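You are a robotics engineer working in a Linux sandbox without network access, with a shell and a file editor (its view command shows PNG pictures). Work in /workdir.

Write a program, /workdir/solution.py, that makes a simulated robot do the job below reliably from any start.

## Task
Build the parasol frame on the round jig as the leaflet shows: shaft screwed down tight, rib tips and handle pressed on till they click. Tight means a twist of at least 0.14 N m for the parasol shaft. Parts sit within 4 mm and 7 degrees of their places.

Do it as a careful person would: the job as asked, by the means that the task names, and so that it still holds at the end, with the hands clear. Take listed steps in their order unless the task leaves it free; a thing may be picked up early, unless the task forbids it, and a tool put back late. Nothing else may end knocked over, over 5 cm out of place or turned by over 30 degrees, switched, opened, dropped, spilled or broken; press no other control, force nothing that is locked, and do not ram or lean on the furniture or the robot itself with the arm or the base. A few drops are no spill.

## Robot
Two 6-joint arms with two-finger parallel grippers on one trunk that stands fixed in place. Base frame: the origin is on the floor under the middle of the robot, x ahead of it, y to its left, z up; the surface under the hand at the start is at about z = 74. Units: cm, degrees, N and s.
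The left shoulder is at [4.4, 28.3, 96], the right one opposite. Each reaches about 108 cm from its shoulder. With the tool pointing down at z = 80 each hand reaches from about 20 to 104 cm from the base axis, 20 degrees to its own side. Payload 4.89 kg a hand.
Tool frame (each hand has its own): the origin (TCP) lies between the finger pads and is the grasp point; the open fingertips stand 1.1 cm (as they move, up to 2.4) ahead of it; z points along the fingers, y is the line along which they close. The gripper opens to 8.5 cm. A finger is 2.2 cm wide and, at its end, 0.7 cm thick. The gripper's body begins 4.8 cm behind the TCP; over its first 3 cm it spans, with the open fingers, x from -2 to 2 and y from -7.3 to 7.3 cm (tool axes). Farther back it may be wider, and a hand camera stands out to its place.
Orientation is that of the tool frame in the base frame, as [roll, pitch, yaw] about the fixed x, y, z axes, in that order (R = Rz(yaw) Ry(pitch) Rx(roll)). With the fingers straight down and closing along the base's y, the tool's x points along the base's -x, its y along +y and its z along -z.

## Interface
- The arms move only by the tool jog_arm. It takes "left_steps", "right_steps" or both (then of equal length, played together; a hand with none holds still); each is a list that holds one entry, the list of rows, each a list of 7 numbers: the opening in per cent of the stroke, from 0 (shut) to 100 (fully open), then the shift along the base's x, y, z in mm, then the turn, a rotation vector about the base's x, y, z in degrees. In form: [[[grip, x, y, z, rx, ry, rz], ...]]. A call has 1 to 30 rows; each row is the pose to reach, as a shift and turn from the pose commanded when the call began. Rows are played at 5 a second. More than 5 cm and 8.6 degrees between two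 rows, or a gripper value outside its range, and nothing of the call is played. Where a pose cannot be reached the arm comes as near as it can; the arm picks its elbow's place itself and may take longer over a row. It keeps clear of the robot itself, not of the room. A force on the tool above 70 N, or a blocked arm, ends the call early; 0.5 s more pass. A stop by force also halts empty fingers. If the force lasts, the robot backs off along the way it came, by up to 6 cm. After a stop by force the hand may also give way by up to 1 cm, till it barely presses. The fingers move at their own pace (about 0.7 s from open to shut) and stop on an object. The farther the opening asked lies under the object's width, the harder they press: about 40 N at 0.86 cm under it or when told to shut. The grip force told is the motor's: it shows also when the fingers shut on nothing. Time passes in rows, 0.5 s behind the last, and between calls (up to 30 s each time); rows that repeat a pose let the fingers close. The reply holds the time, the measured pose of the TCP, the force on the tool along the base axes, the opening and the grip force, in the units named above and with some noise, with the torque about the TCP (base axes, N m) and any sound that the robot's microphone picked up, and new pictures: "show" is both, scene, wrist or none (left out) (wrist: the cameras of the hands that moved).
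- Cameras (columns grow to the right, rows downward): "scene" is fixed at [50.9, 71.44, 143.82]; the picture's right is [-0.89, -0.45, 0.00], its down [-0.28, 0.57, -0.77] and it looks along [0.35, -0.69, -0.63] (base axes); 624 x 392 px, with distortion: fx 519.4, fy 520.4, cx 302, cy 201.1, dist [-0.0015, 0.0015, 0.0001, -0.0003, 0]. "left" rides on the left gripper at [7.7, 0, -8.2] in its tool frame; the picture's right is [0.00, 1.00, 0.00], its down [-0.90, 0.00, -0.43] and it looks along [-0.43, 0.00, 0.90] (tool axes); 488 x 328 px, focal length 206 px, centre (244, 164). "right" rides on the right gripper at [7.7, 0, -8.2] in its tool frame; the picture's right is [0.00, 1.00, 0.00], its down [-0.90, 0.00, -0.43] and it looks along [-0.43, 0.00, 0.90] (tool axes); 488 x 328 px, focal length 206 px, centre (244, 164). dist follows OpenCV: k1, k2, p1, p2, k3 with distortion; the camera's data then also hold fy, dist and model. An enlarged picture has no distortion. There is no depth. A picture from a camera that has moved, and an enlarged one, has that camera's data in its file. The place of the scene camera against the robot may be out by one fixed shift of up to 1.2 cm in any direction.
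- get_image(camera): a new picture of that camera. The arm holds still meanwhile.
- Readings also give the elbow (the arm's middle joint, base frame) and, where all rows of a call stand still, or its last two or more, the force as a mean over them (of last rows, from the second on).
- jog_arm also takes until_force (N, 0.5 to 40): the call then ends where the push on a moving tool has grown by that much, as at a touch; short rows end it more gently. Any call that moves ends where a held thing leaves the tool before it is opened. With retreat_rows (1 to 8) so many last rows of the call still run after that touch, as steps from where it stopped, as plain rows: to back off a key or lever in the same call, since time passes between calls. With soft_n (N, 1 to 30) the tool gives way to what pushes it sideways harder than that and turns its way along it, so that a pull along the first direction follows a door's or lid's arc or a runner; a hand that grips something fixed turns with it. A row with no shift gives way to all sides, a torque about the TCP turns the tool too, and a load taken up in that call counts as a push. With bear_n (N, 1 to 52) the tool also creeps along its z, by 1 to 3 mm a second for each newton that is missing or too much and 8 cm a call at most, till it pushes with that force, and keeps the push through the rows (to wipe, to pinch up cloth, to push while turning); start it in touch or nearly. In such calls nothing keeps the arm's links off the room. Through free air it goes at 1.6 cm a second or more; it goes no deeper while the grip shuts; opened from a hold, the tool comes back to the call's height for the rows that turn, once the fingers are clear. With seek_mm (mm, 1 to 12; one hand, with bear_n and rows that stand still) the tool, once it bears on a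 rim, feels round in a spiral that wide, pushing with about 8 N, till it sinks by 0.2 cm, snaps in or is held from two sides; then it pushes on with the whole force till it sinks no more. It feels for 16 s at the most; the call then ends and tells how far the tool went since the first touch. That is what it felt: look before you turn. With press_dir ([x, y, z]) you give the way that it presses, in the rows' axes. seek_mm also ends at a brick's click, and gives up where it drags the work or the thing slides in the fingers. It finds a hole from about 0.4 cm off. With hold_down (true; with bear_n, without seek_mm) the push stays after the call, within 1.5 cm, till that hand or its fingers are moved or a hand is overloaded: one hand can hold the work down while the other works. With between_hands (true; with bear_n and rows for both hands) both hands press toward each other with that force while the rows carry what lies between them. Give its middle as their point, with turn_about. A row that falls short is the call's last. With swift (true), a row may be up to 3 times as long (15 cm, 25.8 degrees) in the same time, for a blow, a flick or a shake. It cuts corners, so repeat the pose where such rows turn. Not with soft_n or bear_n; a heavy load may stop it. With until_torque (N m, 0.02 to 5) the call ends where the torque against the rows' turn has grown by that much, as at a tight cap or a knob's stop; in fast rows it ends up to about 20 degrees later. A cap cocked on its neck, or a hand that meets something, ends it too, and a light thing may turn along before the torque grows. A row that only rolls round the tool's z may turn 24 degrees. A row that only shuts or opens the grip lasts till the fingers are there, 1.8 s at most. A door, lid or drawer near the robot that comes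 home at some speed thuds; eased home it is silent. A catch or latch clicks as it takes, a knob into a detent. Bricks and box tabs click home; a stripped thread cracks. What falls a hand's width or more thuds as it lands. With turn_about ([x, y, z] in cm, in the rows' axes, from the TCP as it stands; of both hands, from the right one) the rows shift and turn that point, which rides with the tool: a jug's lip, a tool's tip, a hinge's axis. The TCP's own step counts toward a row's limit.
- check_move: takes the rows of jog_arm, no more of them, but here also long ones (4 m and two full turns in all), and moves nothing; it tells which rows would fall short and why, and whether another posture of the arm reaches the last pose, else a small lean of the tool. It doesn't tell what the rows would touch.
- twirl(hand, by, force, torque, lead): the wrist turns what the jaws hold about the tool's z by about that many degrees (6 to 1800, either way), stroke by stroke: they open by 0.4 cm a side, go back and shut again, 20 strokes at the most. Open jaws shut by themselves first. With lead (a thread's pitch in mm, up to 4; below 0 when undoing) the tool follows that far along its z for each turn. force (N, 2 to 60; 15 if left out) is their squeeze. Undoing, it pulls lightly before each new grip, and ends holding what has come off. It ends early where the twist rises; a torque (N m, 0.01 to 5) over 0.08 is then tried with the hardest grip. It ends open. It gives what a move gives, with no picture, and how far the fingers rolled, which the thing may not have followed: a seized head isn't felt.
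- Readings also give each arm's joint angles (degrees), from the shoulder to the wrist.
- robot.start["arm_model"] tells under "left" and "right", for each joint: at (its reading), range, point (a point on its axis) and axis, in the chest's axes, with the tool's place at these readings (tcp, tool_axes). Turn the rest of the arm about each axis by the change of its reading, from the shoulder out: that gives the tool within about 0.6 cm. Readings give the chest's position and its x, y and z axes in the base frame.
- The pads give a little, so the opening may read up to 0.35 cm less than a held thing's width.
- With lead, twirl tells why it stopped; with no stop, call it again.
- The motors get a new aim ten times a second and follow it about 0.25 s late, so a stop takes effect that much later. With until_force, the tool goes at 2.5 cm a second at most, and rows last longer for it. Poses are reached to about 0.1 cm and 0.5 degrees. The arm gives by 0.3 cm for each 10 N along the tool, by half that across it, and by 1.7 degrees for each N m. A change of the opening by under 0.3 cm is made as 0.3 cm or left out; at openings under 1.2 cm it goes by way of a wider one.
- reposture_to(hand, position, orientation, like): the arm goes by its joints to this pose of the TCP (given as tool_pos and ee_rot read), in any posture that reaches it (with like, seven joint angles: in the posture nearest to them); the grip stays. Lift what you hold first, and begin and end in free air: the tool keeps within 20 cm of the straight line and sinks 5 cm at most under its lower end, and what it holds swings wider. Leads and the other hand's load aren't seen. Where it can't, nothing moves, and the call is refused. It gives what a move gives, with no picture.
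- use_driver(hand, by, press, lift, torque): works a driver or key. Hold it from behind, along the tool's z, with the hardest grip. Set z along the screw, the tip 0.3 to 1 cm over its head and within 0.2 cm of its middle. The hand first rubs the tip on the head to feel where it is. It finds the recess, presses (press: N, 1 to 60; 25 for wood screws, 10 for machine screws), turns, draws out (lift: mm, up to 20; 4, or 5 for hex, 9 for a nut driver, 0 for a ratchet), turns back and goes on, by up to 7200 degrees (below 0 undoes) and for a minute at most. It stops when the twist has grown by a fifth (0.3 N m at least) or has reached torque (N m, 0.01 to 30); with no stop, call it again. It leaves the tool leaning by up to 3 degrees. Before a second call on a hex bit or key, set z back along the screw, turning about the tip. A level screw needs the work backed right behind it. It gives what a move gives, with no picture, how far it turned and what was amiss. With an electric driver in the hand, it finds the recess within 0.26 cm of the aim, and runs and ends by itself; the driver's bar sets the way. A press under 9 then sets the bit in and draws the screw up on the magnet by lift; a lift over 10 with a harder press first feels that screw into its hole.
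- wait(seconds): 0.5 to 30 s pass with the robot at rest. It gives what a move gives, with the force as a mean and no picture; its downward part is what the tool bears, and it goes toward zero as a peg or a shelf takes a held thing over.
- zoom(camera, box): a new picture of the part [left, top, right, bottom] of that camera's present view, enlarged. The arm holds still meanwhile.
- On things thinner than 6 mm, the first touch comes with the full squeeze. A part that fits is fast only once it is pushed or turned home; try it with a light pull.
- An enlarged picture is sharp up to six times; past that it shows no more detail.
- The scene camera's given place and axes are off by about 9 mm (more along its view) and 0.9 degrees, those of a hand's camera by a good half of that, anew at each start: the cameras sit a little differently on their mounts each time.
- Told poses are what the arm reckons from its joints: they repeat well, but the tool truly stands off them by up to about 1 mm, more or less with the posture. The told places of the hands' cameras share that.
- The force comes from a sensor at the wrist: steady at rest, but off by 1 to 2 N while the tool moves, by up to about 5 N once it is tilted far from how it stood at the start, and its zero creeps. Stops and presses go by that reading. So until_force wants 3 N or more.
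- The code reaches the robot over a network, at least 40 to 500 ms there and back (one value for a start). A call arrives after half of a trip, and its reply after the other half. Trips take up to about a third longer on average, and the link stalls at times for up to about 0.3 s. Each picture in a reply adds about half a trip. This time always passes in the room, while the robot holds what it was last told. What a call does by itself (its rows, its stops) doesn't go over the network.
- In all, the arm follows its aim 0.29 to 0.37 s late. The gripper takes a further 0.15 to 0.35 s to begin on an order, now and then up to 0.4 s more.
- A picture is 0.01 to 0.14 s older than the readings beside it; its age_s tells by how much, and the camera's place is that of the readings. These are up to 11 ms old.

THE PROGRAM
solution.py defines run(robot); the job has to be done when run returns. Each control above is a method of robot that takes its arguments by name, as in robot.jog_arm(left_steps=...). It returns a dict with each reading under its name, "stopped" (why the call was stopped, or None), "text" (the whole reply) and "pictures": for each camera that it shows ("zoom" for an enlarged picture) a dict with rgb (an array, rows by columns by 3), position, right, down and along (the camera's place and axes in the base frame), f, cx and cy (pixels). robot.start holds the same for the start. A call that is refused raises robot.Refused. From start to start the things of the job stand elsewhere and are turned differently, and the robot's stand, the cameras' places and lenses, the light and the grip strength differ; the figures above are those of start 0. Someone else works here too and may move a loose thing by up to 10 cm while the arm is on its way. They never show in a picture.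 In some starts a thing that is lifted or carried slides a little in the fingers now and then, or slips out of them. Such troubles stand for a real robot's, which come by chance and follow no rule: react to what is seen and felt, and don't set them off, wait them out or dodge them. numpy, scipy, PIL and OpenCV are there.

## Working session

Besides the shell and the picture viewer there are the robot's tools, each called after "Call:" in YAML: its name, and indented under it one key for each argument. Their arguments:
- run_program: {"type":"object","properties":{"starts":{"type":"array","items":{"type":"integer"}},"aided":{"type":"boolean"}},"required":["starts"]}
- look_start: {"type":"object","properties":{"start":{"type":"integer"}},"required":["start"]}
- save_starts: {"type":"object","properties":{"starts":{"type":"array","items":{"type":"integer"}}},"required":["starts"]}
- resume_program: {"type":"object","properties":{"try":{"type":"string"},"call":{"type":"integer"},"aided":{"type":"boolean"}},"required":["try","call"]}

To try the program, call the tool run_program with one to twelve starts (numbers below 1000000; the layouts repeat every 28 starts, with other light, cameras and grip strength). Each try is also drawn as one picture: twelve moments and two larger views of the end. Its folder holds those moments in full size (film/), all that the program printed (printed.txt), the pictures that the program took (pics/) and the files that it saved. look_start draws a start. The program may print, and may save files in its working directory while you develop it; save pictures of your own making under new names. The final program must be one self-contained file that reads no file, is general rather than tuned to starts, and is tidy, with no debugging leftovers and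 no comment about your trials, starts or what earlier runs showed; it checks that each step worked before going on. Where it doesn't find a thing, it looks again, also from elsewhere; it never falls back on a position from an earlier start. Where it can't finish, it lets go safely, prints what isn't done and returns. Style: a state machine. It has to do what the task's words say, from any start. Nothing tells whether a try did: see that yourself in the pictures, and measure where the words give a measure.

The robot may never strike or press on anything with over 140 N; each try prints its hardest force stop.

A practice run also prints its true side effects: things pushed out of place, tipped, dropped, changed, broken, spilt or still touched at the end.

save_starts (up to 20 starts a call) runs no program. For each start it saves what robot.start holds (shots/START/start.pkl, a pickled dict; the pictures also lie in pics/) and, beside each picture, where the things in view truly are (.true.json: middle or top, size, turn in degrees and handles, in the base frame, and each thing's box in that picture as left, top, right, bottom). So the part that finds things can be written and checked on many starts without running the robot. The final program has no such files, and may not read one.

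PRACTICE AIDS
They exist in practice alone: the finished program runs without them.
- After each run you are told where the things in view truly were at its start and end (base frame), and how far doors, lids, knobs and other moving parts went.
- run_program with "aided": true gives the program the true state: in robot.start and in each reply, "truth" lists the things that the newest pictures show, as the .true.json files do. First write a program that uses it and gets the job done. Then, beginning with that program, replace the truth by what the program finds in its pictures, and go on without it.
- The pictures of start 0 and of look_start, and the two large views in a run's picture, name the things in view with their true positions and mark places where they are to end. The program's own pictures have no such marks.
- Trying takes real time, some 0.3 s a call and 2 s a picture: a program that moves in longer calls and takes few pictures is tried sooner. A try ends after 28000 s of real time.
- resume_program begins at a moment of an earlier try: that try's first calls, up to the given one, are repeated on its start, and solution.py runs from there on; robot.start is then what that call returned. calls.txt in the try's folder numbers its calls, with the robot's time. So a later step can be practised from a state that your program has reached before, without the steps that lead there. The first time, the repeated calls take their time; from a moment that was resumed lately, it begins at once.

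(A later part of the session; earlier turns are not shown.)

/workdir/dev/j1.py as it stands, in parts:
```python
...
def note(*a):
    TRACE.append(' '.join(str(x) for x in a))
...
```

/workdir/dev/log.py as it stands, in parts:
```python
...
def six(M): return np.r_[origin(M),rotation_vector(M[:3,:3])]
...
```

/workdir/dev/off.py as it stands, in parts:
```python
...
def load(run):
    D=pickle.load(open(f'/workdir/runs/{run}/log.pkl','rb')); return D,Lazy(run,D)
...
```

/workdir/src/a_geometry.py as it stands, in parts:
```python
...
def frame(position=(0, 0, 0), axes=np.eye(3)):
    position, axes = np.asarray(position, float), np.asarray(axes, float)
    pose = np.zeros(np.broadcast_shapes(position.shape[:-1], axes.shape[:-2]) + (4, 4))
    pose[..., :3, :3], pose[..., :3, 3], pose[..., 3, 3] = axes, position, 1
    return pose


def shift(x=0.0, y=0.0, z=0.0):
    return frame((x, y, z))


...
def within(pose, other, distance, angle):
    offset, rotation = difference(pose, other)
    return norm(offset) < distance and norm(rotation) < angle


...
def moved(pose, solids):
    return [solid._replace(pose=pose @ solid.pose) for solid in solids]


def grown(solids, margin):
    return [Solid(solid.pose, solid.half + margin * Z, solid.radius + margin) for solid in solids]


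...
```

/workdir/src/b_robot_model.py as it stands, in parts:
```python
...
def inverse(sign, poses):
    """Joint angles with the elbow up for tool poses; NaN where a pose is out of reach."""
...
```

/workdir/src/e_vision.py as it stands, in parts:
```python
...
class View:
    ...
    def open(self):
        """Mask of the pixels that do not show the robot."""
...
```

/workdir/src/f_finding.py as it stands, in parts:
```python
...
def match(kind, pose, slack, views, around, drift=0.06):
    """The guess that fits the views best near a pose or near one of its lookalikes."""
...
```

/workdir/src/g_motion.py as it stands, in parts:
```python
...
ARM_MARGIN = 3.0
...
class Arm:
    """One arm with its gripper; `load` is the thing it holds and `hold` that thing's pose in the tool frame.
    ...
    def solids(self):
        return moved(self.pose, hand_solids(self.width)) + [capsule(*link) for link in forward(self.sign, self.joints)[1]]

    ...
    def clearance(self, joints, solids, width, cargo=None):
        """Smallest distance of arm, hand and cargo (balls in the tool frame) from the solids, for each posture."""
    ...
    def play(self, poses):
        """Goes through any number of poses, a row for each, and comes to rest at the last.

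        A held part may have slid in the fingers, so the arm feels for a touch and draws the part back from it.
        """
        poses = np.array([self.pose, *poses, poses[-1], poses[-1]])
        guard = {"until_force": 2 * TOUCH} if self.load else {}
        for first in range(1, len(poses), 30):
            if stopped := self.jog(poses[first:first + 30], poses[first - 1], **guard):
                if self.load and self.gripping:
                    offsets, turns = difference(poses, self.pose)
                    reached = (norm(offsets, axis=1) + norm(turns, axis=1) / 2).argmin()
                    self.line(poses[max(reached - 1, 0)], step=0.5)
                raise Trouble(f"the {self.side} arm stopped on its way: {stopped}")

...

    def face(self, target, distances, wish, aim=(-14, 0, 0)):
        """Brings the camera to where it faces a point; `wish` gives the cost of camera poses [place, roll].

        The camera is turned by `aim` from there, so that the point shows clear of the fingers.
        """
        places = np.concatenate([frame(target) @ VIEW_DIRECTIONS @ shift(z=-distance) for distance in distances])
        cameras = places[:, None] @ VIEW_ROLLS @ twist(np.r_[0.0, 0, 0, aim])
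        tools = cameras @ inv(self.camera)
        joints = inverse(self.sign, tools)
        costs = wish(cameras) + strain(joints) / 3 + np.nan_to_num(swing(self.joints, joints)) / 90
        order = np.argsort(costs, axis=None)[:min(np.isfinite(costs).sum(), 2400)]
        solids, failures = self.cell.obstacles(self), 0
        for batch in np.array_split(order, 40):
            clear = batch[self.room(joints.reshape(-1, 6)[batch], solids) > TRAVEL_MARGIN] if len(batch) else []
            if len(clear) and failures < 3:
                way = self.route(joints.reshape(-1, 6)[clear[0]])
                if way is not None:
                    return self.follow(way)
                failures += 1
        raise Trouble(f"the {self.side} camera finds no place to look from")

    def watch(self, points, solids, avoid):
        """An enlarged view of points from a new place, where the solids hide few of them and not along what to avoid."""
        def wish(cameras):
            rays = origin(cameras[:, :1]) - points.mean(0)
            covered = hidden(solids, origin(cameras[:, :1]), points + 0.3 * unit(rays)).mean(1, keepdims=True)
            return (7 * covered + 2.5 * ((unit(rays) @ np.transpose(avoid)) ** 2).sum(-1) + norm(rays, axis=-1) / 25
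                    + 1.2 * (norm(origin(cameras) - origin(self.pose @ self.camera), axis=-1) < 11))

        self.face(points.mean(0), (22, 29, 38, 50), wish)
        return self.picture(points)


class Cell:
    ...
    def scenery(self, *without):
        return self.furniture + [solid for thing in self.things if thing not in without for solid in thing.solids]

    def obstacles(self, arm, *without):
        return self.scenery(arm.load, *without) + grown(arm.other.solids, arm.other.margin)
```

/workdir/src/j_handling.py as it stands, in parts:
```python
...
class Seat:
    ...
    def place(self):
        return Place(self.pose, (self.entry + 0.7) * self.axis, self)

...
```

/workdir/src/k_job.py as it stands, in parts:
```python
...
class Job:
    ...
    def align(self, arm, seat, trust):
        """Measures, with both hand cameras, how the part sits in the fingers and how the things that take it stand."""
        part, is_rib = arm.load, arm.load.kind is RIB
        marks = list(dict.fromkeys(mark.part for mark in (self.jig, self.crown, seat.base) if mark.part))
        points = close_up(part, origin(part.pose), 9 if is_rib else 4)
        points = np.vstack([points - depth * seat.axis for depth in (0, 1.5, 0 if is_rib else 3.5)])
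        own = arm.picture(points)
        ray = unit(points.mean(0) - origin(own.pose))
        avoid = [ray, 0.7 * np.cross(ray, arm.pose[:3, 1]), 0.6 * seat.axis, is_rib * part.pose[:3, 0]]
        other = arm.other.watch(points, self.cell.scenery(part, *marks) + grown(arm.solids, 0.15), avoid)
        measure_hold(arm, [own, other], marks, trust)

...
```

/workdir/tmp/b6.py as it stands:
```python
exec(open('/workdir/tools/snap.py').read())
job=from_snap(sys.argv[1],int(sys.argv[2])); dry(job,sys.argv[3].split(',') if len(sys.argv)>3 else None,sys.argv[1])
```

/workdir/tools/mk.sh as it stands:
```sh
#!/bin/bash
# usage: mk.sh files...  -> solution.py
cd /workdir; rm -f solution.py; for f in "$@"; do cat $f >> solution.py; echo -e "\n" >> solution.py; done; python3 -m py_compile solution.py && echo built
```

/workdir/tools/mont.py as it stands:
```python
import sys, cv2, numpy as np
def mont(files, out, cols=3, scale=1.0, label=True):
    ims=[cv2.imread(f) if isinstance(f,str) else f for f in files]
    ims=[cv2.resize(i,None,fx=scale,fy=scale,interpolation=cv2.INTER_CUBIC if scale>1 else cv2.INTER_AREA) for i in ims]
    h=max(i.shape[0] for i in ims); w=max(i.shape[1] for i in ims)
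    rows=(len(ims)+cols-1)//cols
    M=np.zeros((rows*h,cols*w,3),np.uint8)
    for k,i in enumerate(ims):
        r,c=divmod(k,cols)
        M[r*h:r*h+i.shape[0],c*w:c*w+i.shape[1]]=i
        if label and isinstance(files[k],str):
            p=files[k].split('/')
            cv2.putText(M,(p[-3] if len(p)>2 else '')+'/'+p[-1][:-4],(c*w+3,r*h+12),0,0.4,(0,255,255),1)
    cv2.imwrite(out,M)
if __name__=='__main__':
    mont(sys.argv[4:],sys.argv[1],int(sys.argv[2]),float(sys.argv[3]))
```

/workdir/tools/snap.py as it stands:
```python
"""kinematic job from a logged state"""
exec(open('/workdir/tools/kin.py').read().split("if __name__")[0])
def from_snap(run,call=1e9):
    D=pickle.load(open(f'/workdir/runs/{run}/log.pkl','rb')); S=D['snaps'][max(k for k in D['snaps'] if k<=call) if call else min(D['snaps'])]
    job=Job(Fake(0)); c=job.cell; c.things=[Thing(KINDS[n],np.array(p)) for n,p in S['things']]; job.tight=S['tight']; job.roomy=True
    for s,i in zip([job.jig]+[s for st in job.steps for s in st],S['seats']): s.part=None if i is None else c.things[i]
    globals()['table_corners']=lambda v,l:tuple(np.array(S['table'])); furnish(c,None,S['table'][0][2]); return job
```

```bash
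cd /workdir && tools/tr 023_start17 655 672 | cut -c1-110; echo ...; tools/tr 023_start17 215 250 | grep -v "fit \|zoom" | cut -c1-90 | head -60; python3 - <<'E'
import pickle,numpy as np
from scipy.spatial.transform import Rotation as R
D=pickle.load(open('/workdir/runs/023_start17/log.pkl','rb')); S=D['snaps']; last=None
for k in sorted(S):
    T=dict((n,np.array(p)) for n,p in S[k]['things']); o=[np.r_[T[n][:3,3],R.from_matrix(T[n][:3,:3]).as_euler('xyz',True)].round(2).tolist() for n in ('jig','crown')]
    if o!=last and k<400: print(k,o)
    last=o
E
```

```text
 655 l 21 [58.11 14.55 102.62] F [-.2 -.6 -3.0] w 4.68 .0
 656 l 8 [55.97 6.7 98.51] F [-.3 -.6 -2.5] w 4.68 .0
 657 l 8 [62.21 -3.45 98.55] F [-.4 -.9 -3.4] w 4.68 .1
 658 zoom left pic 182
 fit runner sup .85 seen 1.45 d [-.01 .08 .02 -.05 -.14 -.03]
 fit jig sup .92 seen .12 d [-. -. -. . -. -.]
 fit crown sup .00 seen .00 d [ . -. . . -. -.]
 fit shaft sup .84 seen .48 d [-.02 -.02 . .25 .2 . ]
 fit runner sup .90 seen 1.38 d [-.17 .06 .1 -.03 -.49 -.01]
 fit runner sup .90 seen 1.38 d [ .03 .06 -.01 -.01 -.17 -.01]
 hold d [-.17 .06 .1 -.03 -.49 -.01]
 659 r 3 [81.91 -3.78 99.3] F [.3 .8 -.2] w 2.32 37.0
 660 r 23 uf [81.92 -3.76 96.86] F [-.1 .3 .1] w 2.32 37.1
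 661 r 30 uf [81.95 -3.71 89.71] F [.1 .9 -.1] w 2.32 36.9
 662 r 23 uf [81.95 -3.71 89.71] F [.1 .8 -.1] w 2.32 37.0
 663 r 22 uf [81.96 -3.8 99.26] F [.5 1.0 -.6] w 2.32 36.6
 664 r 3 [82.09 -3.96 99.36] F [.1 1.1 -.6] w 2.32 36.5
 665 r 24 uf [82.1 -3.81 96.79] F [-.5 .7 -.1] w 2.32 37.6
 666 r 30 uf [82.09 -3.87 89.65] F [-.6 1.1 .4] w 2.32 37.0
 667 r 22 uf [82.09 -3.87 89.65] F [-.7 1.1 -.1] w 2.32 36.6
 668 r 22 uf [82.11 -3.93 99.29] F [-.1 .9 -.9] w 2.32 37.5
 669 r 3 [81.88 -3.59 99.27] F [.0 .3 -.4] w 2.32 36.8
 670 r 23 uf [81.85 -3.59 96.89] F [.1 .5 -.1] w 2.32 36.8
 671 r 30 uf [81.82 -3.51 89.61] F [.4 .2 -.1] w 2.32 36.6
 672 r 22 uf [81.82 -3.51 89.61] F [-.1 .0 -.1] w 2.32 36.4
...
 215 r 7 [82.31 -4.03 83.46] F [.0 .0 -.9] w 6.2 .0
PLAN call 217 t 540.2
 leg left rib w .4 c 0 lean 20.0 20.0 [84.89 36.32 75.28] [83.87 -3.11 77.78]
PICK call 217 t 540.2
 218 r 19 [42.05 -30.0 105.99] F [-.4 .6 -.1] w 6.2 .0
 219 l 15 [87.3 34.59 81.6] F [-1.1 -.5 -1.1] w 1.28 .0
 221 l 12 uf [88.44 33.69 77.61] F [-1.5 -.1 -.8] w 1.28 .1
 222 l 3 [88.36 33.63 77.6] F [-1.6 .2 -1.0] w .4 40.2
 223 l 9 uf [88.39 33.65 81.11] F [-1.7 .0 -1.4] w .4 40.5
HOVER call 223 t 559.0
 224 l 9 uf [83.97 21.23 85.66] F [.2 .6 -.4] w .4 40.2
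 225 l 14 uf [87.67 -1.0 85.98] F [-.2 .7 -.3] w .4 40.2
 227 r 30 [88.77 -18.99 91.1] F [-2.6 -.7 -1.3] w 6.2 .0
 hold d [ . .01 -.01 .07 -.11 -.15]
INSERT call 228 t 583.6
 229 r 30 [42.04 -29.94 106.01] F [.0 .3 -.5] w 6.2 .0
 230 l 6 uf [87.65 -.94 82.01] F [-.1 .0 -.6] w .4 40.2
 232 r 25 [89.77 -17.25 92.16] F [-2.7 -1.0 -.4] w 6.2 .0
 hold d [-.01 -.04 .05 .05 .46 .22]
 234 l 21 uf [87.6 -.93 80.11] F [.4 -.3 .8] w .4 40.7 stopped in row 21 (left hand): the 
CHECK call 234 t 605.7
 235 l 3 [87.6 -.93 80.11] F [.3 -.2 -.2] w 1.28 .1
 236 l 7 [86.34 -1.61 84.02] F [.4 .2 -1.2] w 1.28 .1
PLAN call 238 t 609.6
 leg left rib w .4 c 0 lean 20.0 20.0 [86.68 38.77 75.3 ] [82.32 -5.78 77.78]
PICK call 238 t 609.6
 239 r 25 [42.0 -29.98 105.97] F [-.5 .1 .0] w 6.2 .2
 240 l 12 [91.05 17.75 92.9] F [-.4 -.6 -.6] w 1.28 .1
 241 l 11 [89.08 37.02 81.61] F [-.8 -.7 -1.0] w 1.28 .2
 243 l 12 uf [90.21 36.14 77.68] F [-.9 -.6 -1.0] w 1.28 .0
 244 l 3 [90.21 36.14 77.68] F [-1.1 -.4 -1.1] w .4 40.6
 245 l 9 uf [90.2 36.17 81.11] F [-1.4 -.8 -1.8] w .4 40.1
HOVER call 245 t 630.5
 246 l 9 uf [88.03 20.71 84.34] F [-.8 -.2 -1.1] w .4 40.3
 247 l 13 uf [82.28 -10.2 86.09] F [-.4 -.1 -1.3] w .4 39.8
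 249 r 22 [70.41 -17.74 89.3] F [.0 .1 -1.2] w 6.2 .1
 hold d [ . . -.01 .01 -.28 .05]
INSERT call 250 t 658.0
117 [[82.32, -4.0, 73.93, 0.05, 0.03, -0.01], [81.11, -21.88, 73.99, -0.2, -0.09, 55.53]]
217 [[82.32, -4.0, 73.93, 0.05, 0.03, -0.01], [82.32, -4.0, 75.53, 0.03, 0.05, -30.3]]
238 [[82.32, -4.0, 73.93, 0.05, 0.03, -0.01], [82.32, -4.01, 75.53, 0.1, 0.17, -30.22]]
262 [[82.32, -4.0, 73.93, 0.05, 0.03, -0.01], [82.27, -4.01, 75.51, 0.25, 0.02, -30.52]]
284 [[82.32, -4.0, 73.93, 0.05, 0.03, -0.01], [82.28, -4.02, 75.5, 0.33, 0.12, -30.03]]
306 [[82.32, -4.0, 73.93, 0.05, 0.03, -0.01], [82.3, -3.98, 75.51, 0.4, 0.13, -29.67]]
332 [[82.32, -4.0, 73.93, 0.05, 0.03, -0.01], [82.3, -3.99, 75.51, 0.43, 0.19, -28.95]]
399 [[82.32, -4.0, 73.93, 0.05, 0.03, -0.01], [82.33, -3.99, 75.52, 0.53, 0.17, -27.82]]
```

```bash
cd /workdir && sed -n '660,663p' runs/023_start17/calls.txt | cut -c1-400; cat dev/log.py; tools/tr 023_start17 204 215 | grep -v "fit \|zoom" | cut -c1-90
```

```text
660 1685.5 s jog_arm
661 1691.1 s jog_arm
662 1692.4 s jog_arm
663 1697.6 s jog_arm
import pickle,time,traceback
np.set_printoptions(precision=2,suppress=True,linewidth=200)
LOG=[]; TAG=['']; TRUTH={}; EXTRA={}
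def six(M): return np.r_[origin(M),rotation_vector(M[:3,:3])]
_call=Cell.call
def call(self,control,**a):
    r=_call(self,control,**a)
    if r.get('pictures') and control in('zoom','get_image'):
        p=list(r['pictures'].values())[0]; arm=getattr(self,a['camera'])
        LOG.append(dict({k:v for k,v in p.items() if k!='rgb'},call=NCALL[0],tag=TAG[0],side=a['camera'],read={k:v for k,v in self.readings.items() if k not in('pictures','text','arm_model')},
                        lens=(arm.lens.mount,arm.lens.scale,arm.lens.gain),things=[(t.kind.name,t.pose.copy()) for t in self.things]))
        with open(f'img{(len(LOG)-1)//150}.bin','ab') as f:
            b=cv2.imencode('.jpg',p['rgb'],[cv2.IMWRITE_JPEG_QUALITY,98,cv2.IMWRITE_JPEG_SAMPLING_FACTOR,cv2.IMWRITE_JPEG_SAMPLING_FACTOR_444])[1].tobytes()
            LOG[-1]['img']=(f.name,f.tell(),len(b)); f.write(b)
    return r
Cell.call=call
def dump(robot):
    pickle.dump(dict(log=LOG,start=robot.start,**EXTRA),open('log.pkl','wb'))
 204 l 21 [41.99 29.98 105.95] F [.3 .2 .1] w .0 35.3
INSERT call 204 t 513.6
 205 r 20 uf [82.38 -4.0 81.69] F [-.6 .1 .4] w 5.24 42.1
 207 l 21 [75.29 11.2 90.36] F [-3.3 -1.0 -3.5] w .0 36.0
 hold d [ .02 .07 -.01 .1 -.6 -.01]
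 209 r 3 [82.44 -4.07 81.67] F [-.3 -.1 -.1] w 5.24 41.9
 210 r 3 [82.35 -4.14 81.73] F [-.1 .4 -.5] w 5.24 42.1
 211 r 3 [82.44 -4.07 81.61] F [-.7 .7 -.3] w 5.24 42.2
 212 r 23 uf [82.29 -4.03 79.28] F [-3.1 2.1 2.9] w 5.24 42.0
 213 r 6 uf [82.31 -4.01 79.3] F [-1.1 .6 .8] w 5.24 42.3 stopped in row 3 (right hand): t
CHECK call 213 t 536.3
 214 r 3 [82.31 -4.01 79.29] F [-.4 .1 .5] w 6.2 .1
 215 r 7 [82.31 -4.03 83.46] F [.0 .0 -.9] w 6.2 .0
```

```bash
cd /workdir && cat dev/j1.py; cat > tmp/b7.py <<'E'
exec(open('/workdir/dev/off.py').read())
D,V=load('023_start17')
for i in (182,184,185):
    c=V[i].cell; r,l=c.right,c.left; print(i,r.joints,l.joints)
    for dz in (0,-5,-9.6,-11.5) if i<185 else (0,):
        q=inverse(1,shift(z=dz)@r.pose); print(dz,[round(float(r.clearance(q[None],[s],r.width)[0]),1) for s in l.solids])
E
python3 tmp/b7.py; python3 - <<'E'
import glob,re,collections
A=collections.defaultdict(list)
for f in sorted(glob.glob('/workdir/runs/02[0-3]*/trace.txt')+glob.glob('/workdir/runs/01[6-9]*/trace.txt')):
    k=None;n=0;st=''
    for l in open(f):
        m=re.match(r'\s+leg \w+ (.*?) w ',l)
        if m: k=m.group(1)
        m=re.match(r'([A-Z_]+) call',l)
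        if m:
            st=m.group(1)
            if st=='CHECK': A[k].append(n); n=0
        if st=='INSERT' and 'stopped' in l and 'force' in l: n+=1
for k,v in A.items(): print(k,sorted(collections.Counter(v).items()))
E
```

```text
import base64,zlib
NCALL=[0]; SNAPS={}; TRACE=[]
def note(*a):
    TRACE.append(' '.join(str(x) for x in a))
_call2=Cell.call
def call2(self,control,**a):
    NCALL[0]+=1
    r=_call2(self,control,**a)
    if control=='jog_arm':
        s='left' if 'left_steps' in a else 'right'
        note('    ',NCALL[0],s[0],len(a[s+'_steps'][0]),'uf' if 'until_force' in a else '',r[s+'_tool_pos'],'F',r[s+'_wrist_force'],'M',r[s+'_moment'],'w',r[s+'_gripper_width'],r[s+'_grip_force'],r.get('heard') or '',(r['stopped'] or '')[:70])
    elif LOG:
        LOG[-1]['truth']=r.get('truth'); note('    ',NCALL[0],control,a.get('camera'),'pic',len(LOG)-1)
    return r
Cell.call=call2
_refine=refine
def refine(guesses,views,*a,**k):
    before=[g.pose for g in guesses]; _refine(guesses,views,*a,**k)
    if TAG[0] not in('orient','survey'):
        for g,b in zip(guesses,before): note('  fit',g.kind.name,'sup %.2f seen %.2f'%(g.support,g.seen),'d',six(inv(b)@g.pose))
        if LOG: LOG[-1].setdefault('fits',[]).append([(g.kind.name,g.pose) for g in guesses])
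def snap(job):
    c=job.cell; seats=[job.jig]+[s for st in job.steps for s in st]
    return dict(things=[(t.kind.name,t.pose.tolist()) for t in c.things],seats=[c.things.index(s.part) if s.part in c.things else None for s in seats],tight=job.tight,
        table=np.array(c.table).tolist(),lens=[(a.lens.mount.tolist(),float(a.lens.scale),a.lens.gain.tolist(),a.opening,a.camera.tolist(),float(a.first_view.told_focal)) for a in c.arms])
def restore(robot,S):
    global table_corners
    robot.start['pictures']={s:robot.get_image(camera=s)['pictures'][s] for s in('left','right')}; NCALL[0]+=2
    job=Job(robot); c=job.cell; K={k.name:k for k in(JIG,*INVENTORY)}
    c.things=[Thing(K[n],np.array(p)) for n,p in S['things']]; job.tight=S['tight']
    for s,i in zip([job.jig]+[s for st in job.steps for s in st],S['seats']): s.part=None if i is None else c.things[i]
    for a,l in zip(c.arms,S['lens']): a.lens.mount,a.lens.scale,a.lens.gain,a.opening=np.array(l[0]),l[1],np.array(l[2]),l[3]
    tc=table_corners; table_corners=lambda v,l:tuple(np.array(S['table'])); furnish(c,None,S['table'][0][2]); table_corners=tc
    job.orient=lambda:State.PLAN; job.roomy=True
    return job
def wrap(name):
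    f=getattr(Job,name)
    def g(self):
        TAG[0]=name
        if name=='plan' and not any(a.load for a in self.cell.arms): SNAPS[NCALL[0]]=snap(self)
        note(name.upper(),'call',NCALL[0],'t',self.cell.readings['t'])
        if name in('survey','plan'): EXTRA['snaps']=SNAPS; dump(self.cell.robot); open('trace.txt','w').write('\n'.join(TRACE))
        try: r=f(self)
        except Exception as e: note('  !!',e); raise
        if name in("plan","offer") and r in(State.PICK,State.INSERT,State.SET_DOWN):
            arm,gr,st,en=self.leg; note('  leg',arm.side,(st.owner if st else self.part).kind.name,'w',gr.station.width,'c',gr.cost,'lean',st and lean(st.pose@gr.pose).round(),lean(en.pose@gr.pose).round(),st and origin(st.pose),origin(en.pose))
        return r
    setattr(Job,name,g)
for s in State: wrap(s.name.lower())
RESUME=None
def run(robot):
    try:
        if RESUME: NCALL[0]=RESUME[0]
        job=restore(robot,RESUME[1]) if RESUME else Job(robot)
        job.run(); print('t',job.cell.readings['t'],'calls',NCALL[0],'cpu',round(time.process_time()),'MB',__import__('resource').getrusage(0).ru_maxrss//1000)
    except Exception: print(traceback.format_exc()[-900:])
    finally:
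        EXTRA['snaps']=SNAPS; dump(robot); open('trace.txt','w').write('\n'.join(TRACE))
_find=Search.find
def find(self,kind,seats=(),spot=None):
    t=_find(self,kind,seats,spot)
    if t is None or (spot is not None and not any(norm(origin(h.pose@b)-origin(t.pose))<1 for h in self.things for b in h.kind.berths.get(kind,[]))): note('  found',kind.name,t and (t.middle,'stray' if t.stray else 'flat',angle_between(t.pose[:3,2],Z).round()))
    return t
Search.find=find
_mh=measure_hold
def measure_hold(arm,views,*a,**k):
    b=arm.load.pose; n=len(TRACE)
    try: _mh(arm,views,*a,**k)
    finally:
        own=[x for x in TRACE[n:] if x.startswith('  fit '+arm.load.kind.name+' sup')]; rest=TRACE[n+1:TRACE.index(own[1],n+1)]; TRACE[n:]=[own[0]]+rest+[own[1],own[-1]]
    note('  hold d',six(inv(b)@arm.load.pose)); LOG[-1]['fits']=LOG[-1]['fits'][:2]+[[(arm.load.kind.name,arm.load.pose)]+[(m.kind.name,m.pose) for m in (a[0] if a else [])]]
182 [ 25.2  48.9  49.1 109.5 117.1  66.5] [ 41.8  47.7  98.3 224.7 134.6  99.6]
0 [3.0, 3.0, 3.0, 3.0, 3.0, 3.0, 3.0, 3.0, 3.0, 3.0, 3.0, 3.0, 3.0, 3.0, 3.0, 3.0, 3.0]
-5 [3.0, 3.0, 3.0, 3.0, 3.0, 3.0, 3.0, 2.6, 3.0, 3.0, 3.0, 3.0, 3.0, 3.0, 3.0, 3.0, 3.0]
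-9.6 [3.0, 1.3, 3.0, 0.8, 3.0, -1.2, 3.0, -0.8, 1.1, 3.0, 3.0, 3.0, 3.0, 3.0, 3.0, 3.0, 3.0]
-11.5 [3.0, -0.5, 3.0, -1.0, 3.0, -2.9, 3.0, -1.4, -0.1, 3.0, 3.0, 3.0, 3.0, 3.0, 3.0, 3.0, 3.0]
184 [ 25.3  49.1  48.9 109.3 117.   66.5] [  36.7   58.3   88.5  234.3  122.1 -119.5]
0 [3.0, 3.0, 3.0, 3.0, 3.0, 3.0, 3.0, 3.0, 3.0, 3.0, 3.0, 3.0, 3.0, 3.0, 3.0, 3.0, 3.0]
-5 [3.0, 3.0, 3.0, 3.0, 3.0, 3.0, 3.0, 3.0, 3.0, 3.0, 3.0, 3.0, 3.0, 3.0, 3.0, 3.0, 3.0]
-9.6 [2.3, 3.0, 3.0, 3.0, 2.5, 3.0, 2.2, 3.0, 3.0, 3.0, 3.0, 2.2, 3.0, 3.0, 3.0, 3.0, 3.0]
-11.5 [3.0, 2.5, 2.7, 3.0, 0.6, 3.0, 0.6, 3.0, 2.0, 2.7, 3.0, 0.5, 3.0, 3.0, 3.0, 3.0, 3.0]
185 [ 27.   51.   57.6 119.7 118.5  68. ] [  36.8   58.3   88.5  234.3  122.1 -119.5]
0 [2.0, 2.1, 2.7, 2.9, 3.0, 3.0, 3.0, 3.0, 3.0, 3.0, 3.0, 3.0, 3.0, 3.0, 3.0, 3.0, 3.0]
crown [(1, 37), (2, 4), (3, 1), (8, 1), (15, 2)]
rib [(0, 9), (1, 216), (2, 8), (3, 11), (4, 4), (6, 2), (8, 2)]
keeper disc [(0, 6), (1, 31)]
shaft [(1, 34)]
runner [(0, 1), (1, 30), (3, 1)]
handle [(1, 32)]
rib tip [(1, 179), (2, 2), (4, 3)]
```

```bash
cd /workdir && grep -n "\.face(\|\.watch(" src/*.py | cut -c1-170; tools/e <<'E'
sub('g_', '''            if stopped := self.jog(poses[first:first + 30], poses[first - 1], **guard):
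                if self.load''', '''            rows = poses[first:first + 30]
            stopped = self.jog(rows, poses[first - 1], **guard)
            if stopped or not within(self.pose, rows[-1], 2, 8):
                if self.load''', '''stopped on its way: {stopped}")''', '''stopped on its way: {stopped or 'it fell short'}")''',
'''    def face(self, target, distances, wish, aim=(-14, 0, 0)):''', '''    def face(self, target, distances, wish, aim=(-14, 0, 0), reserved=()):''',
'''so that the point shows clear of the fingers.
''', '''so that the point shows clear of the fingers.
        The arm ends well away from the `reserved` solids.
''',
'''        solids, failures = self.cell.obstacles(self), 0
''', '''        solids, failures = self.cell.obstacles(self) + grown(reserved, ARM_MARGIN / 2), 0
''', '''    def watch(self, points, solids, avoid):''', '''    def watch(self, points, solids, avoid, reserved=()):''',
'''(22, 29, 38, 50), wish)''', '''(22, 29, 38, 50), wish, reserved=reserved)''')
sub('k_', '''        other = arm.other.watch(points, self.cell.scenery(part, *marks) + grown(arm.solids, 0.15), avoid)
''', '''        arm_when_in = moved(frame(-seat.place.way_out), arm.solids)
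        other = arm.other.watch(points, self.cell.scenery(part, *marks) + grown(arm.solids, 0.15), avoid, arm_when_in)
''')
sub('/workdir/dev/j1.py', '''_refine=refine
''', '''_jog=Arm.jog
def jog(self,poses,start=None,**o):
    r=_jog(self,poses,start,**o)
    if not r and not within(self.pose,poses[-1],.4,2): note('  SHORT',six(inv(self.pose)@poses[-1]),self.cell.readings['text'][:200].replace('\\n',' '))
    return r
Arm.jog=jog
_refine=refine
''', '''if name in("plan","offer")''', '''if name in("plan","offer","clear")''')
E
tools/mk.sh src/*.py dev/log.py dev/j1.py; cat src/a_geometry.py | sed -n 1,212p
```

```text
src/g_motion.py:304:        self.face(points.mean(0), (22, 29, 38, 50), wish)
src/h_survey.py:46:            arm.face(jig.middle, (38, 44, 52), lambda cameras: (lean(cameras) / 40) ** 2 - novelty(cameras, used) / 20, aim)
src/h_survey.py:71:        arm.face(origin(patch), (36, 42, 48),
src/j_handling.py:162:    measure_hold(arm, [own, arm.other.watch(points, arm.cell.scenery(part) + arm.solids, avoid)])
src/k_job.py:229:        other = arm.other.watch(points, self.cell.scenery(part, *marks) + grown(arm.solids, 0.15), avoid)
built
"""Builds the parasol frame on its jig. Units: cm, degrees, N; poses are 4x4 matrices in the base frame."""
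import itertools
from dataclasses import dataclass, field
from enum import Enum, auto
from functools import cached_property, lru_cache
from operator import itemgetter
from typing import NamedTuple

import cv2
import numpy as np
from numpy.linalg import inv, norm
from scipy.ndimage import map_coordinates, uniform_filter
from scipy.optimize import linear_sum_assignment
from scipy.sparse.csgraph import dijkstra
from scipy.spatial.transform import Rotation


class Trouble(Exception):
    """A step did not work; the message says what was seen or felt."""


# ---------------------------------------------------------------- geometry

X, Y, Z = np.eye(3)


def frame(position=(0, 0, 0), axes=np.eye(3)):
    position, axes = np.asarray(position, float), np.asarray(axes, float)
    pose = np.zeros(np.broadcast_shapes(position.shape[:-1], axes.shape[:-2]) + (4, 4))
    pose[..., :3, :3], pose[..., :3, 3], pose[..., 3, 3] = axes, position, 1
    return pose


def shift(x=0.0, y=0.0, z=0.0):
    return frame((x, y, z))


def turn(axis, degrees):
    return frame(axes=Rotation.from_rotvec(np.multiply.outer(degrees, axis), degrees=True).as_matrix())


def twist(six):
    """Pose from a shift and a rotation vector."""
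    return frame(six[:3], cv2.Rodrigues(np.radians(six[3:6]))[0])


def rotation_vector(axes):
    return Rotation.from_matrix(axes).as_rotvec(degrees=True)


def origin(pose):
    return pose[..., :3, 3]


def heading(vector):
    return np.degrees(np.arctan2(vector[1], vector[0]))


def unit(vectors):
    return vectors / np.maximum(norm(vectors, axis=-1, keepdims=True), 1e-9)


def angle_between(a, b):
    return np.degrees(np.arccos(np.clip((unit(a) * unit(b)).sum(-1), -1, 1)))


def lean(poses):
    """How far a tool or camera points away from straight down."""
    return angle_between(poses[..., :3, 2], -Z)


def apply(pose, points):
    points = np.asarray(points, float)
    if points.ndim == 1:
        return pose[..., :3, :3] @ points + origin(pose)
    return points @ np.swapaxes(pose[..., :3, :3], -1, -2) + pose[..., None, :3, 3]


def difference(target, pose):
    """Shift and rotation vector, in base axes, that lead from pose to target."""
    return origin(target) - origin(pose), rotation_vector(target[..., :3, :3] @ np.swapaxes(pose[..., :3, :3], -1, -2))


def within(pose, other, distance, angle):
    offset, rotation = difference(pose, other)
    return norm(offset) < distance and norm(rotation) < angle


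def about(point, motion):
    """The motion carried out round a point instead of round the origin."""
    return frame(point) @ motion @ frame(-np.asarray(point, float))


class Solid(NamedTuple):
    """A box whose upright edges are rounded outward by `radius`; with no width of its own it is a cylinder."""
    pose: np.ndarray
    half: np.ndarray
    radius: float

    @property
    def extent(self):
        return self.half + [self.radius, self.radius, 0]


def block(xs, ys, zs):
    bounds = np.array([xs, ys, zs], float)
    return Solid(frame(bounds.mean(1)), np.ptp(bounds, axis=1) / 2, 0.0)


def drum(radius, bottom, top):
    return Solid(shift(z=(bottom + top) / 2), np.array([0, 0, (top - bottom) / 2]), radius)


def capsule(a, b, radius):
    """A cylinder that holds all points within `radius` of the line from a to b."""
    axes = Rotation.align_vectors(b - a, Z)[0].as_matrix()
    return Solid(frame((a + b) / 2, axes), np.array([0, 0, norm(b - a) / 2 + radius]), radius)


def beam(a, b, width, height):
    """A bar between two points of the x-z plane."""
    a, b = np.array([a[0], 0, a[1]]), np.array([b[0], 0, b[1]])
    pose = frame((a + b) / 2) @ turn(Y, -heading((b - a)[[0, 2]]))
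    return Solid(pose, np.array([norm(b - a), width, height]) / 2, 0.0)


def moved(pose, solids):
    return [solid._replace(pose=pose @ solid.pose) for solid in solids]


def grown(solids, margin):
    return [Solid(solid.pose, solid.half + margin * Z, solid.radius + margin) for solid in solids]


def corners(xs, ys, zs):
    return np.array(list(itertools.product(xs, ys, zs)), float)


def ring(radius, height, count=48):
    angles = np.arange(count) * 2 * np.pi / count
    return np.stack([radius * np.cos(angles), radius * np.sin(angles), np.full(count, float(height))], 1)


def lathe(*profile, count=48):
    """Convex slices of a turned body, from (radius, height) pairs."""
    return [np.vstack([ring(*a, count), ring(*b, count)]) for a, b in zip(profile, profile[1:])]


def vertices(solid):
    if solid.radius:
        rim = lathe((solid.radius, -solid.half[2]), (solid.radius, solid.half[2]), count=16)[0]
        return apply(solid.pose, rim + np.sign(rim) * solid.half * [1, 1, 0])
    return apply(solid.pose, corners(*zip(-solid.half, solid.half)))


def balls(solids):
    """Rows of (x, y, z, radius) that fill the solids."""
    rows = []
    for solid in solids:
        radius = solid.extent.min()
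        spans = solid.extent - radius
        centres = corners(*(np.linspace(-s, s, int(np.ceil(1.2 * s / radius)) + 1) for s in spans))
        if solid.radius > radius:
            centres = ring(spans[0], 0, int(np.ceil(4 * spans[0] / radius)) + 3)
        rows += [(*centre, radius) for centre in apply(solid.pose, centres)]
        if not solid.radius:
            rows += [(*corner, 0.0) for corner in vertices(solid)]
    return np.array(rows)


def gaps(solids, centres, radii, cap=3.0):
    """Distance from each ball to the nearest solid, `cap` at the most."""
    points = centres.reshape(-1, 3).astype(np.float32)
    radii = np.broadcast_to(radii, centres.shape[:-1]).ravel().astype(np.float32)
    order = np.argsort(points[:, 2] - radii)
    points, radii = points[order], radii[order]
    bottoms = points[:, 2] - radii - cap
    low = np.minimum.accumulate(points - radii[:, None]) - cap
    high = np.maximum.accumulate(points + radii[:, None]) + cap
    nearest = np.full(len(points), cap, np.float32)
    for solid in solids:
        axes, middle = solid.pose[:3, :3].astype(np.float32), origin(solid.pose).astype(np.float32)
        size = np.abs(axes) @ solid.extent
        n = np.searchsorted(bottoms, np.float32(middle[2] + size[2]))
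        if n == 0 or (middle + size < low[n - 1]).any() or (middle - size > high[n - 1]).any():
            continue
        x, y, z = np.abs(axes.T @ (points[:n] - middle).T) - solid.half[:, None].astype(np.float32)
        flat = np.hypot(np.maximum(x, 0), np.maximum(y, 0)) + np.minimum(np.maximum(x, y), 0) - solid.radius
        full = np.hypot(np.maximum(flat, 0), np.maximum(z, 0)) + np.minimum(np.maximum(flat, z), 0)
        nearest[:n] = np.minimum(nearest[:n], full - radii[:n])
    result = np.empty_like(nearest)
    result[order] = nearest
    return result.reshape(centres.shape[:-1])


def hidden(solids, eyes, points, margin=0.0):
    """Whether a solid, grown by `margin`, lies on the line from each eye to its point."""
    eyes, points = np.broadcast_arrays(eyes, points)
    result = np.zeros(points.shape[:-1], bool)
    for solid in solids:
        start = (eyes - origin(solid.pose)) @ solid.pose[:3, :3]
        way = (points - eyes) @ solid.pose[:3, :3] + 1e-9
        middle, spread = -start / way, (solid.extent + margin) / np.abs(way)
        enter, leave = np.maximum((middle - spread).max(-1), 0), np.minimum((middle + spread).min(-1), 1)
        if solid.radius:
            speed = (way[..., :2] ** 2).sum(-1)
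            closest = -(start[..., :2] * way[..., :2]).sum(-1) / speed
            room = closest ** 2 - ((start[..., :2] ** 2).sum(-1) - (solid.radius + margin) ** 2) / speed
            chord = np.sqrt(np.maximum(room, 0))
            enter, leave = np.maximum(enter, closest - chord), np.minimum(leave, closest + chord)
        result |= enter < leave
    return result
```

```bash
cd /workdir && export OMP_NUM_THREADS=1; (timeout 500 python3 tools/kin.py all 3 > tmp/o1.txt 2>&1 &); timeout 500 python3 tmp/b6.py 023_start21 0 | cut -c1-900; sleep 15; cut -c1-900 tmp/o1.txt; cp -r src bak/src_09; df -h . | tail -1; du -sh runs
```

```text
The parasol frame is built.
== 023_start21 jig [82. -9.] t=1029 cpu=66 rown:r2 0>0 e55 130 | rib:r2 20>20 e59 -30 | rib:l2 10>10 e40 -150 | rib:r2 10>10 e48 30 | rib:r2 0>0 e62 -90 | rib:r2 0>0 e66 150 | rib:l2 10>10 e45 90 | disc:r0 0>0 e55 -50 | haft:r2 10>10 e51 -50 | nner:l0 30>30 e63 -50 | ndle:r0 37>50 e76 -50 |  tip:r1 1>1 e85 table |  tip:r0 1>26 e50 -30 |  tip:r1 1>1 e89 table |  tip:l0 21>44 e35 30 |  tip:r1 1>1 e85 table |  tip:r0 1>22 e63 -90 |  tip:r1 1>1 e85 table |  tip:r0 1>22 e41 90 |  tip:r1 1>1 e85 table |  tip:r0 1>22 e74 -150 |  tip:r1 1>1 e84 table |  tip:r0 1>22 e66 150
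The parasol frame is built.
== 3 jig [82.  1.] t=1020 cpu=68 rown:r1 23>20 e63 -6 | rib:l2 10>10 e75 150 | rib:l2 10>10 e34 -30 | rib:l2 10>10 e39 30 | rib:l2 10>10 e39 -90 | rib:l2 0>0 e53 90 | rib:l2 0>0 e54 -150 | disc:r0 0>0 e39 174 | haft:r2 10>10 e45 174 | nner:r0 30>30 e70 174 | ndle:r0 17>70 e81 174 |  tip:r1 1>1 e94 table |  tip:l0 1>27 e41 30 |  tip:r1 1>1 e42 table |  tip:r0 1>27 e38 -30 |  tip:r1 1>1 e42 table |  tip:r0 1>26 e40 90 |  tip:r1 1>1 e42 table |  tip:r0 1>22 e52 -90 |  tip:r1 15>1 e43 table |  tip:r0 1>22 e51 150 |  tip:r1 15>1 e43 table |  tip:r0 1>22 e63 -150
/dev/vda        252G  4.0G   78G   5% /
2.6G	runs
```

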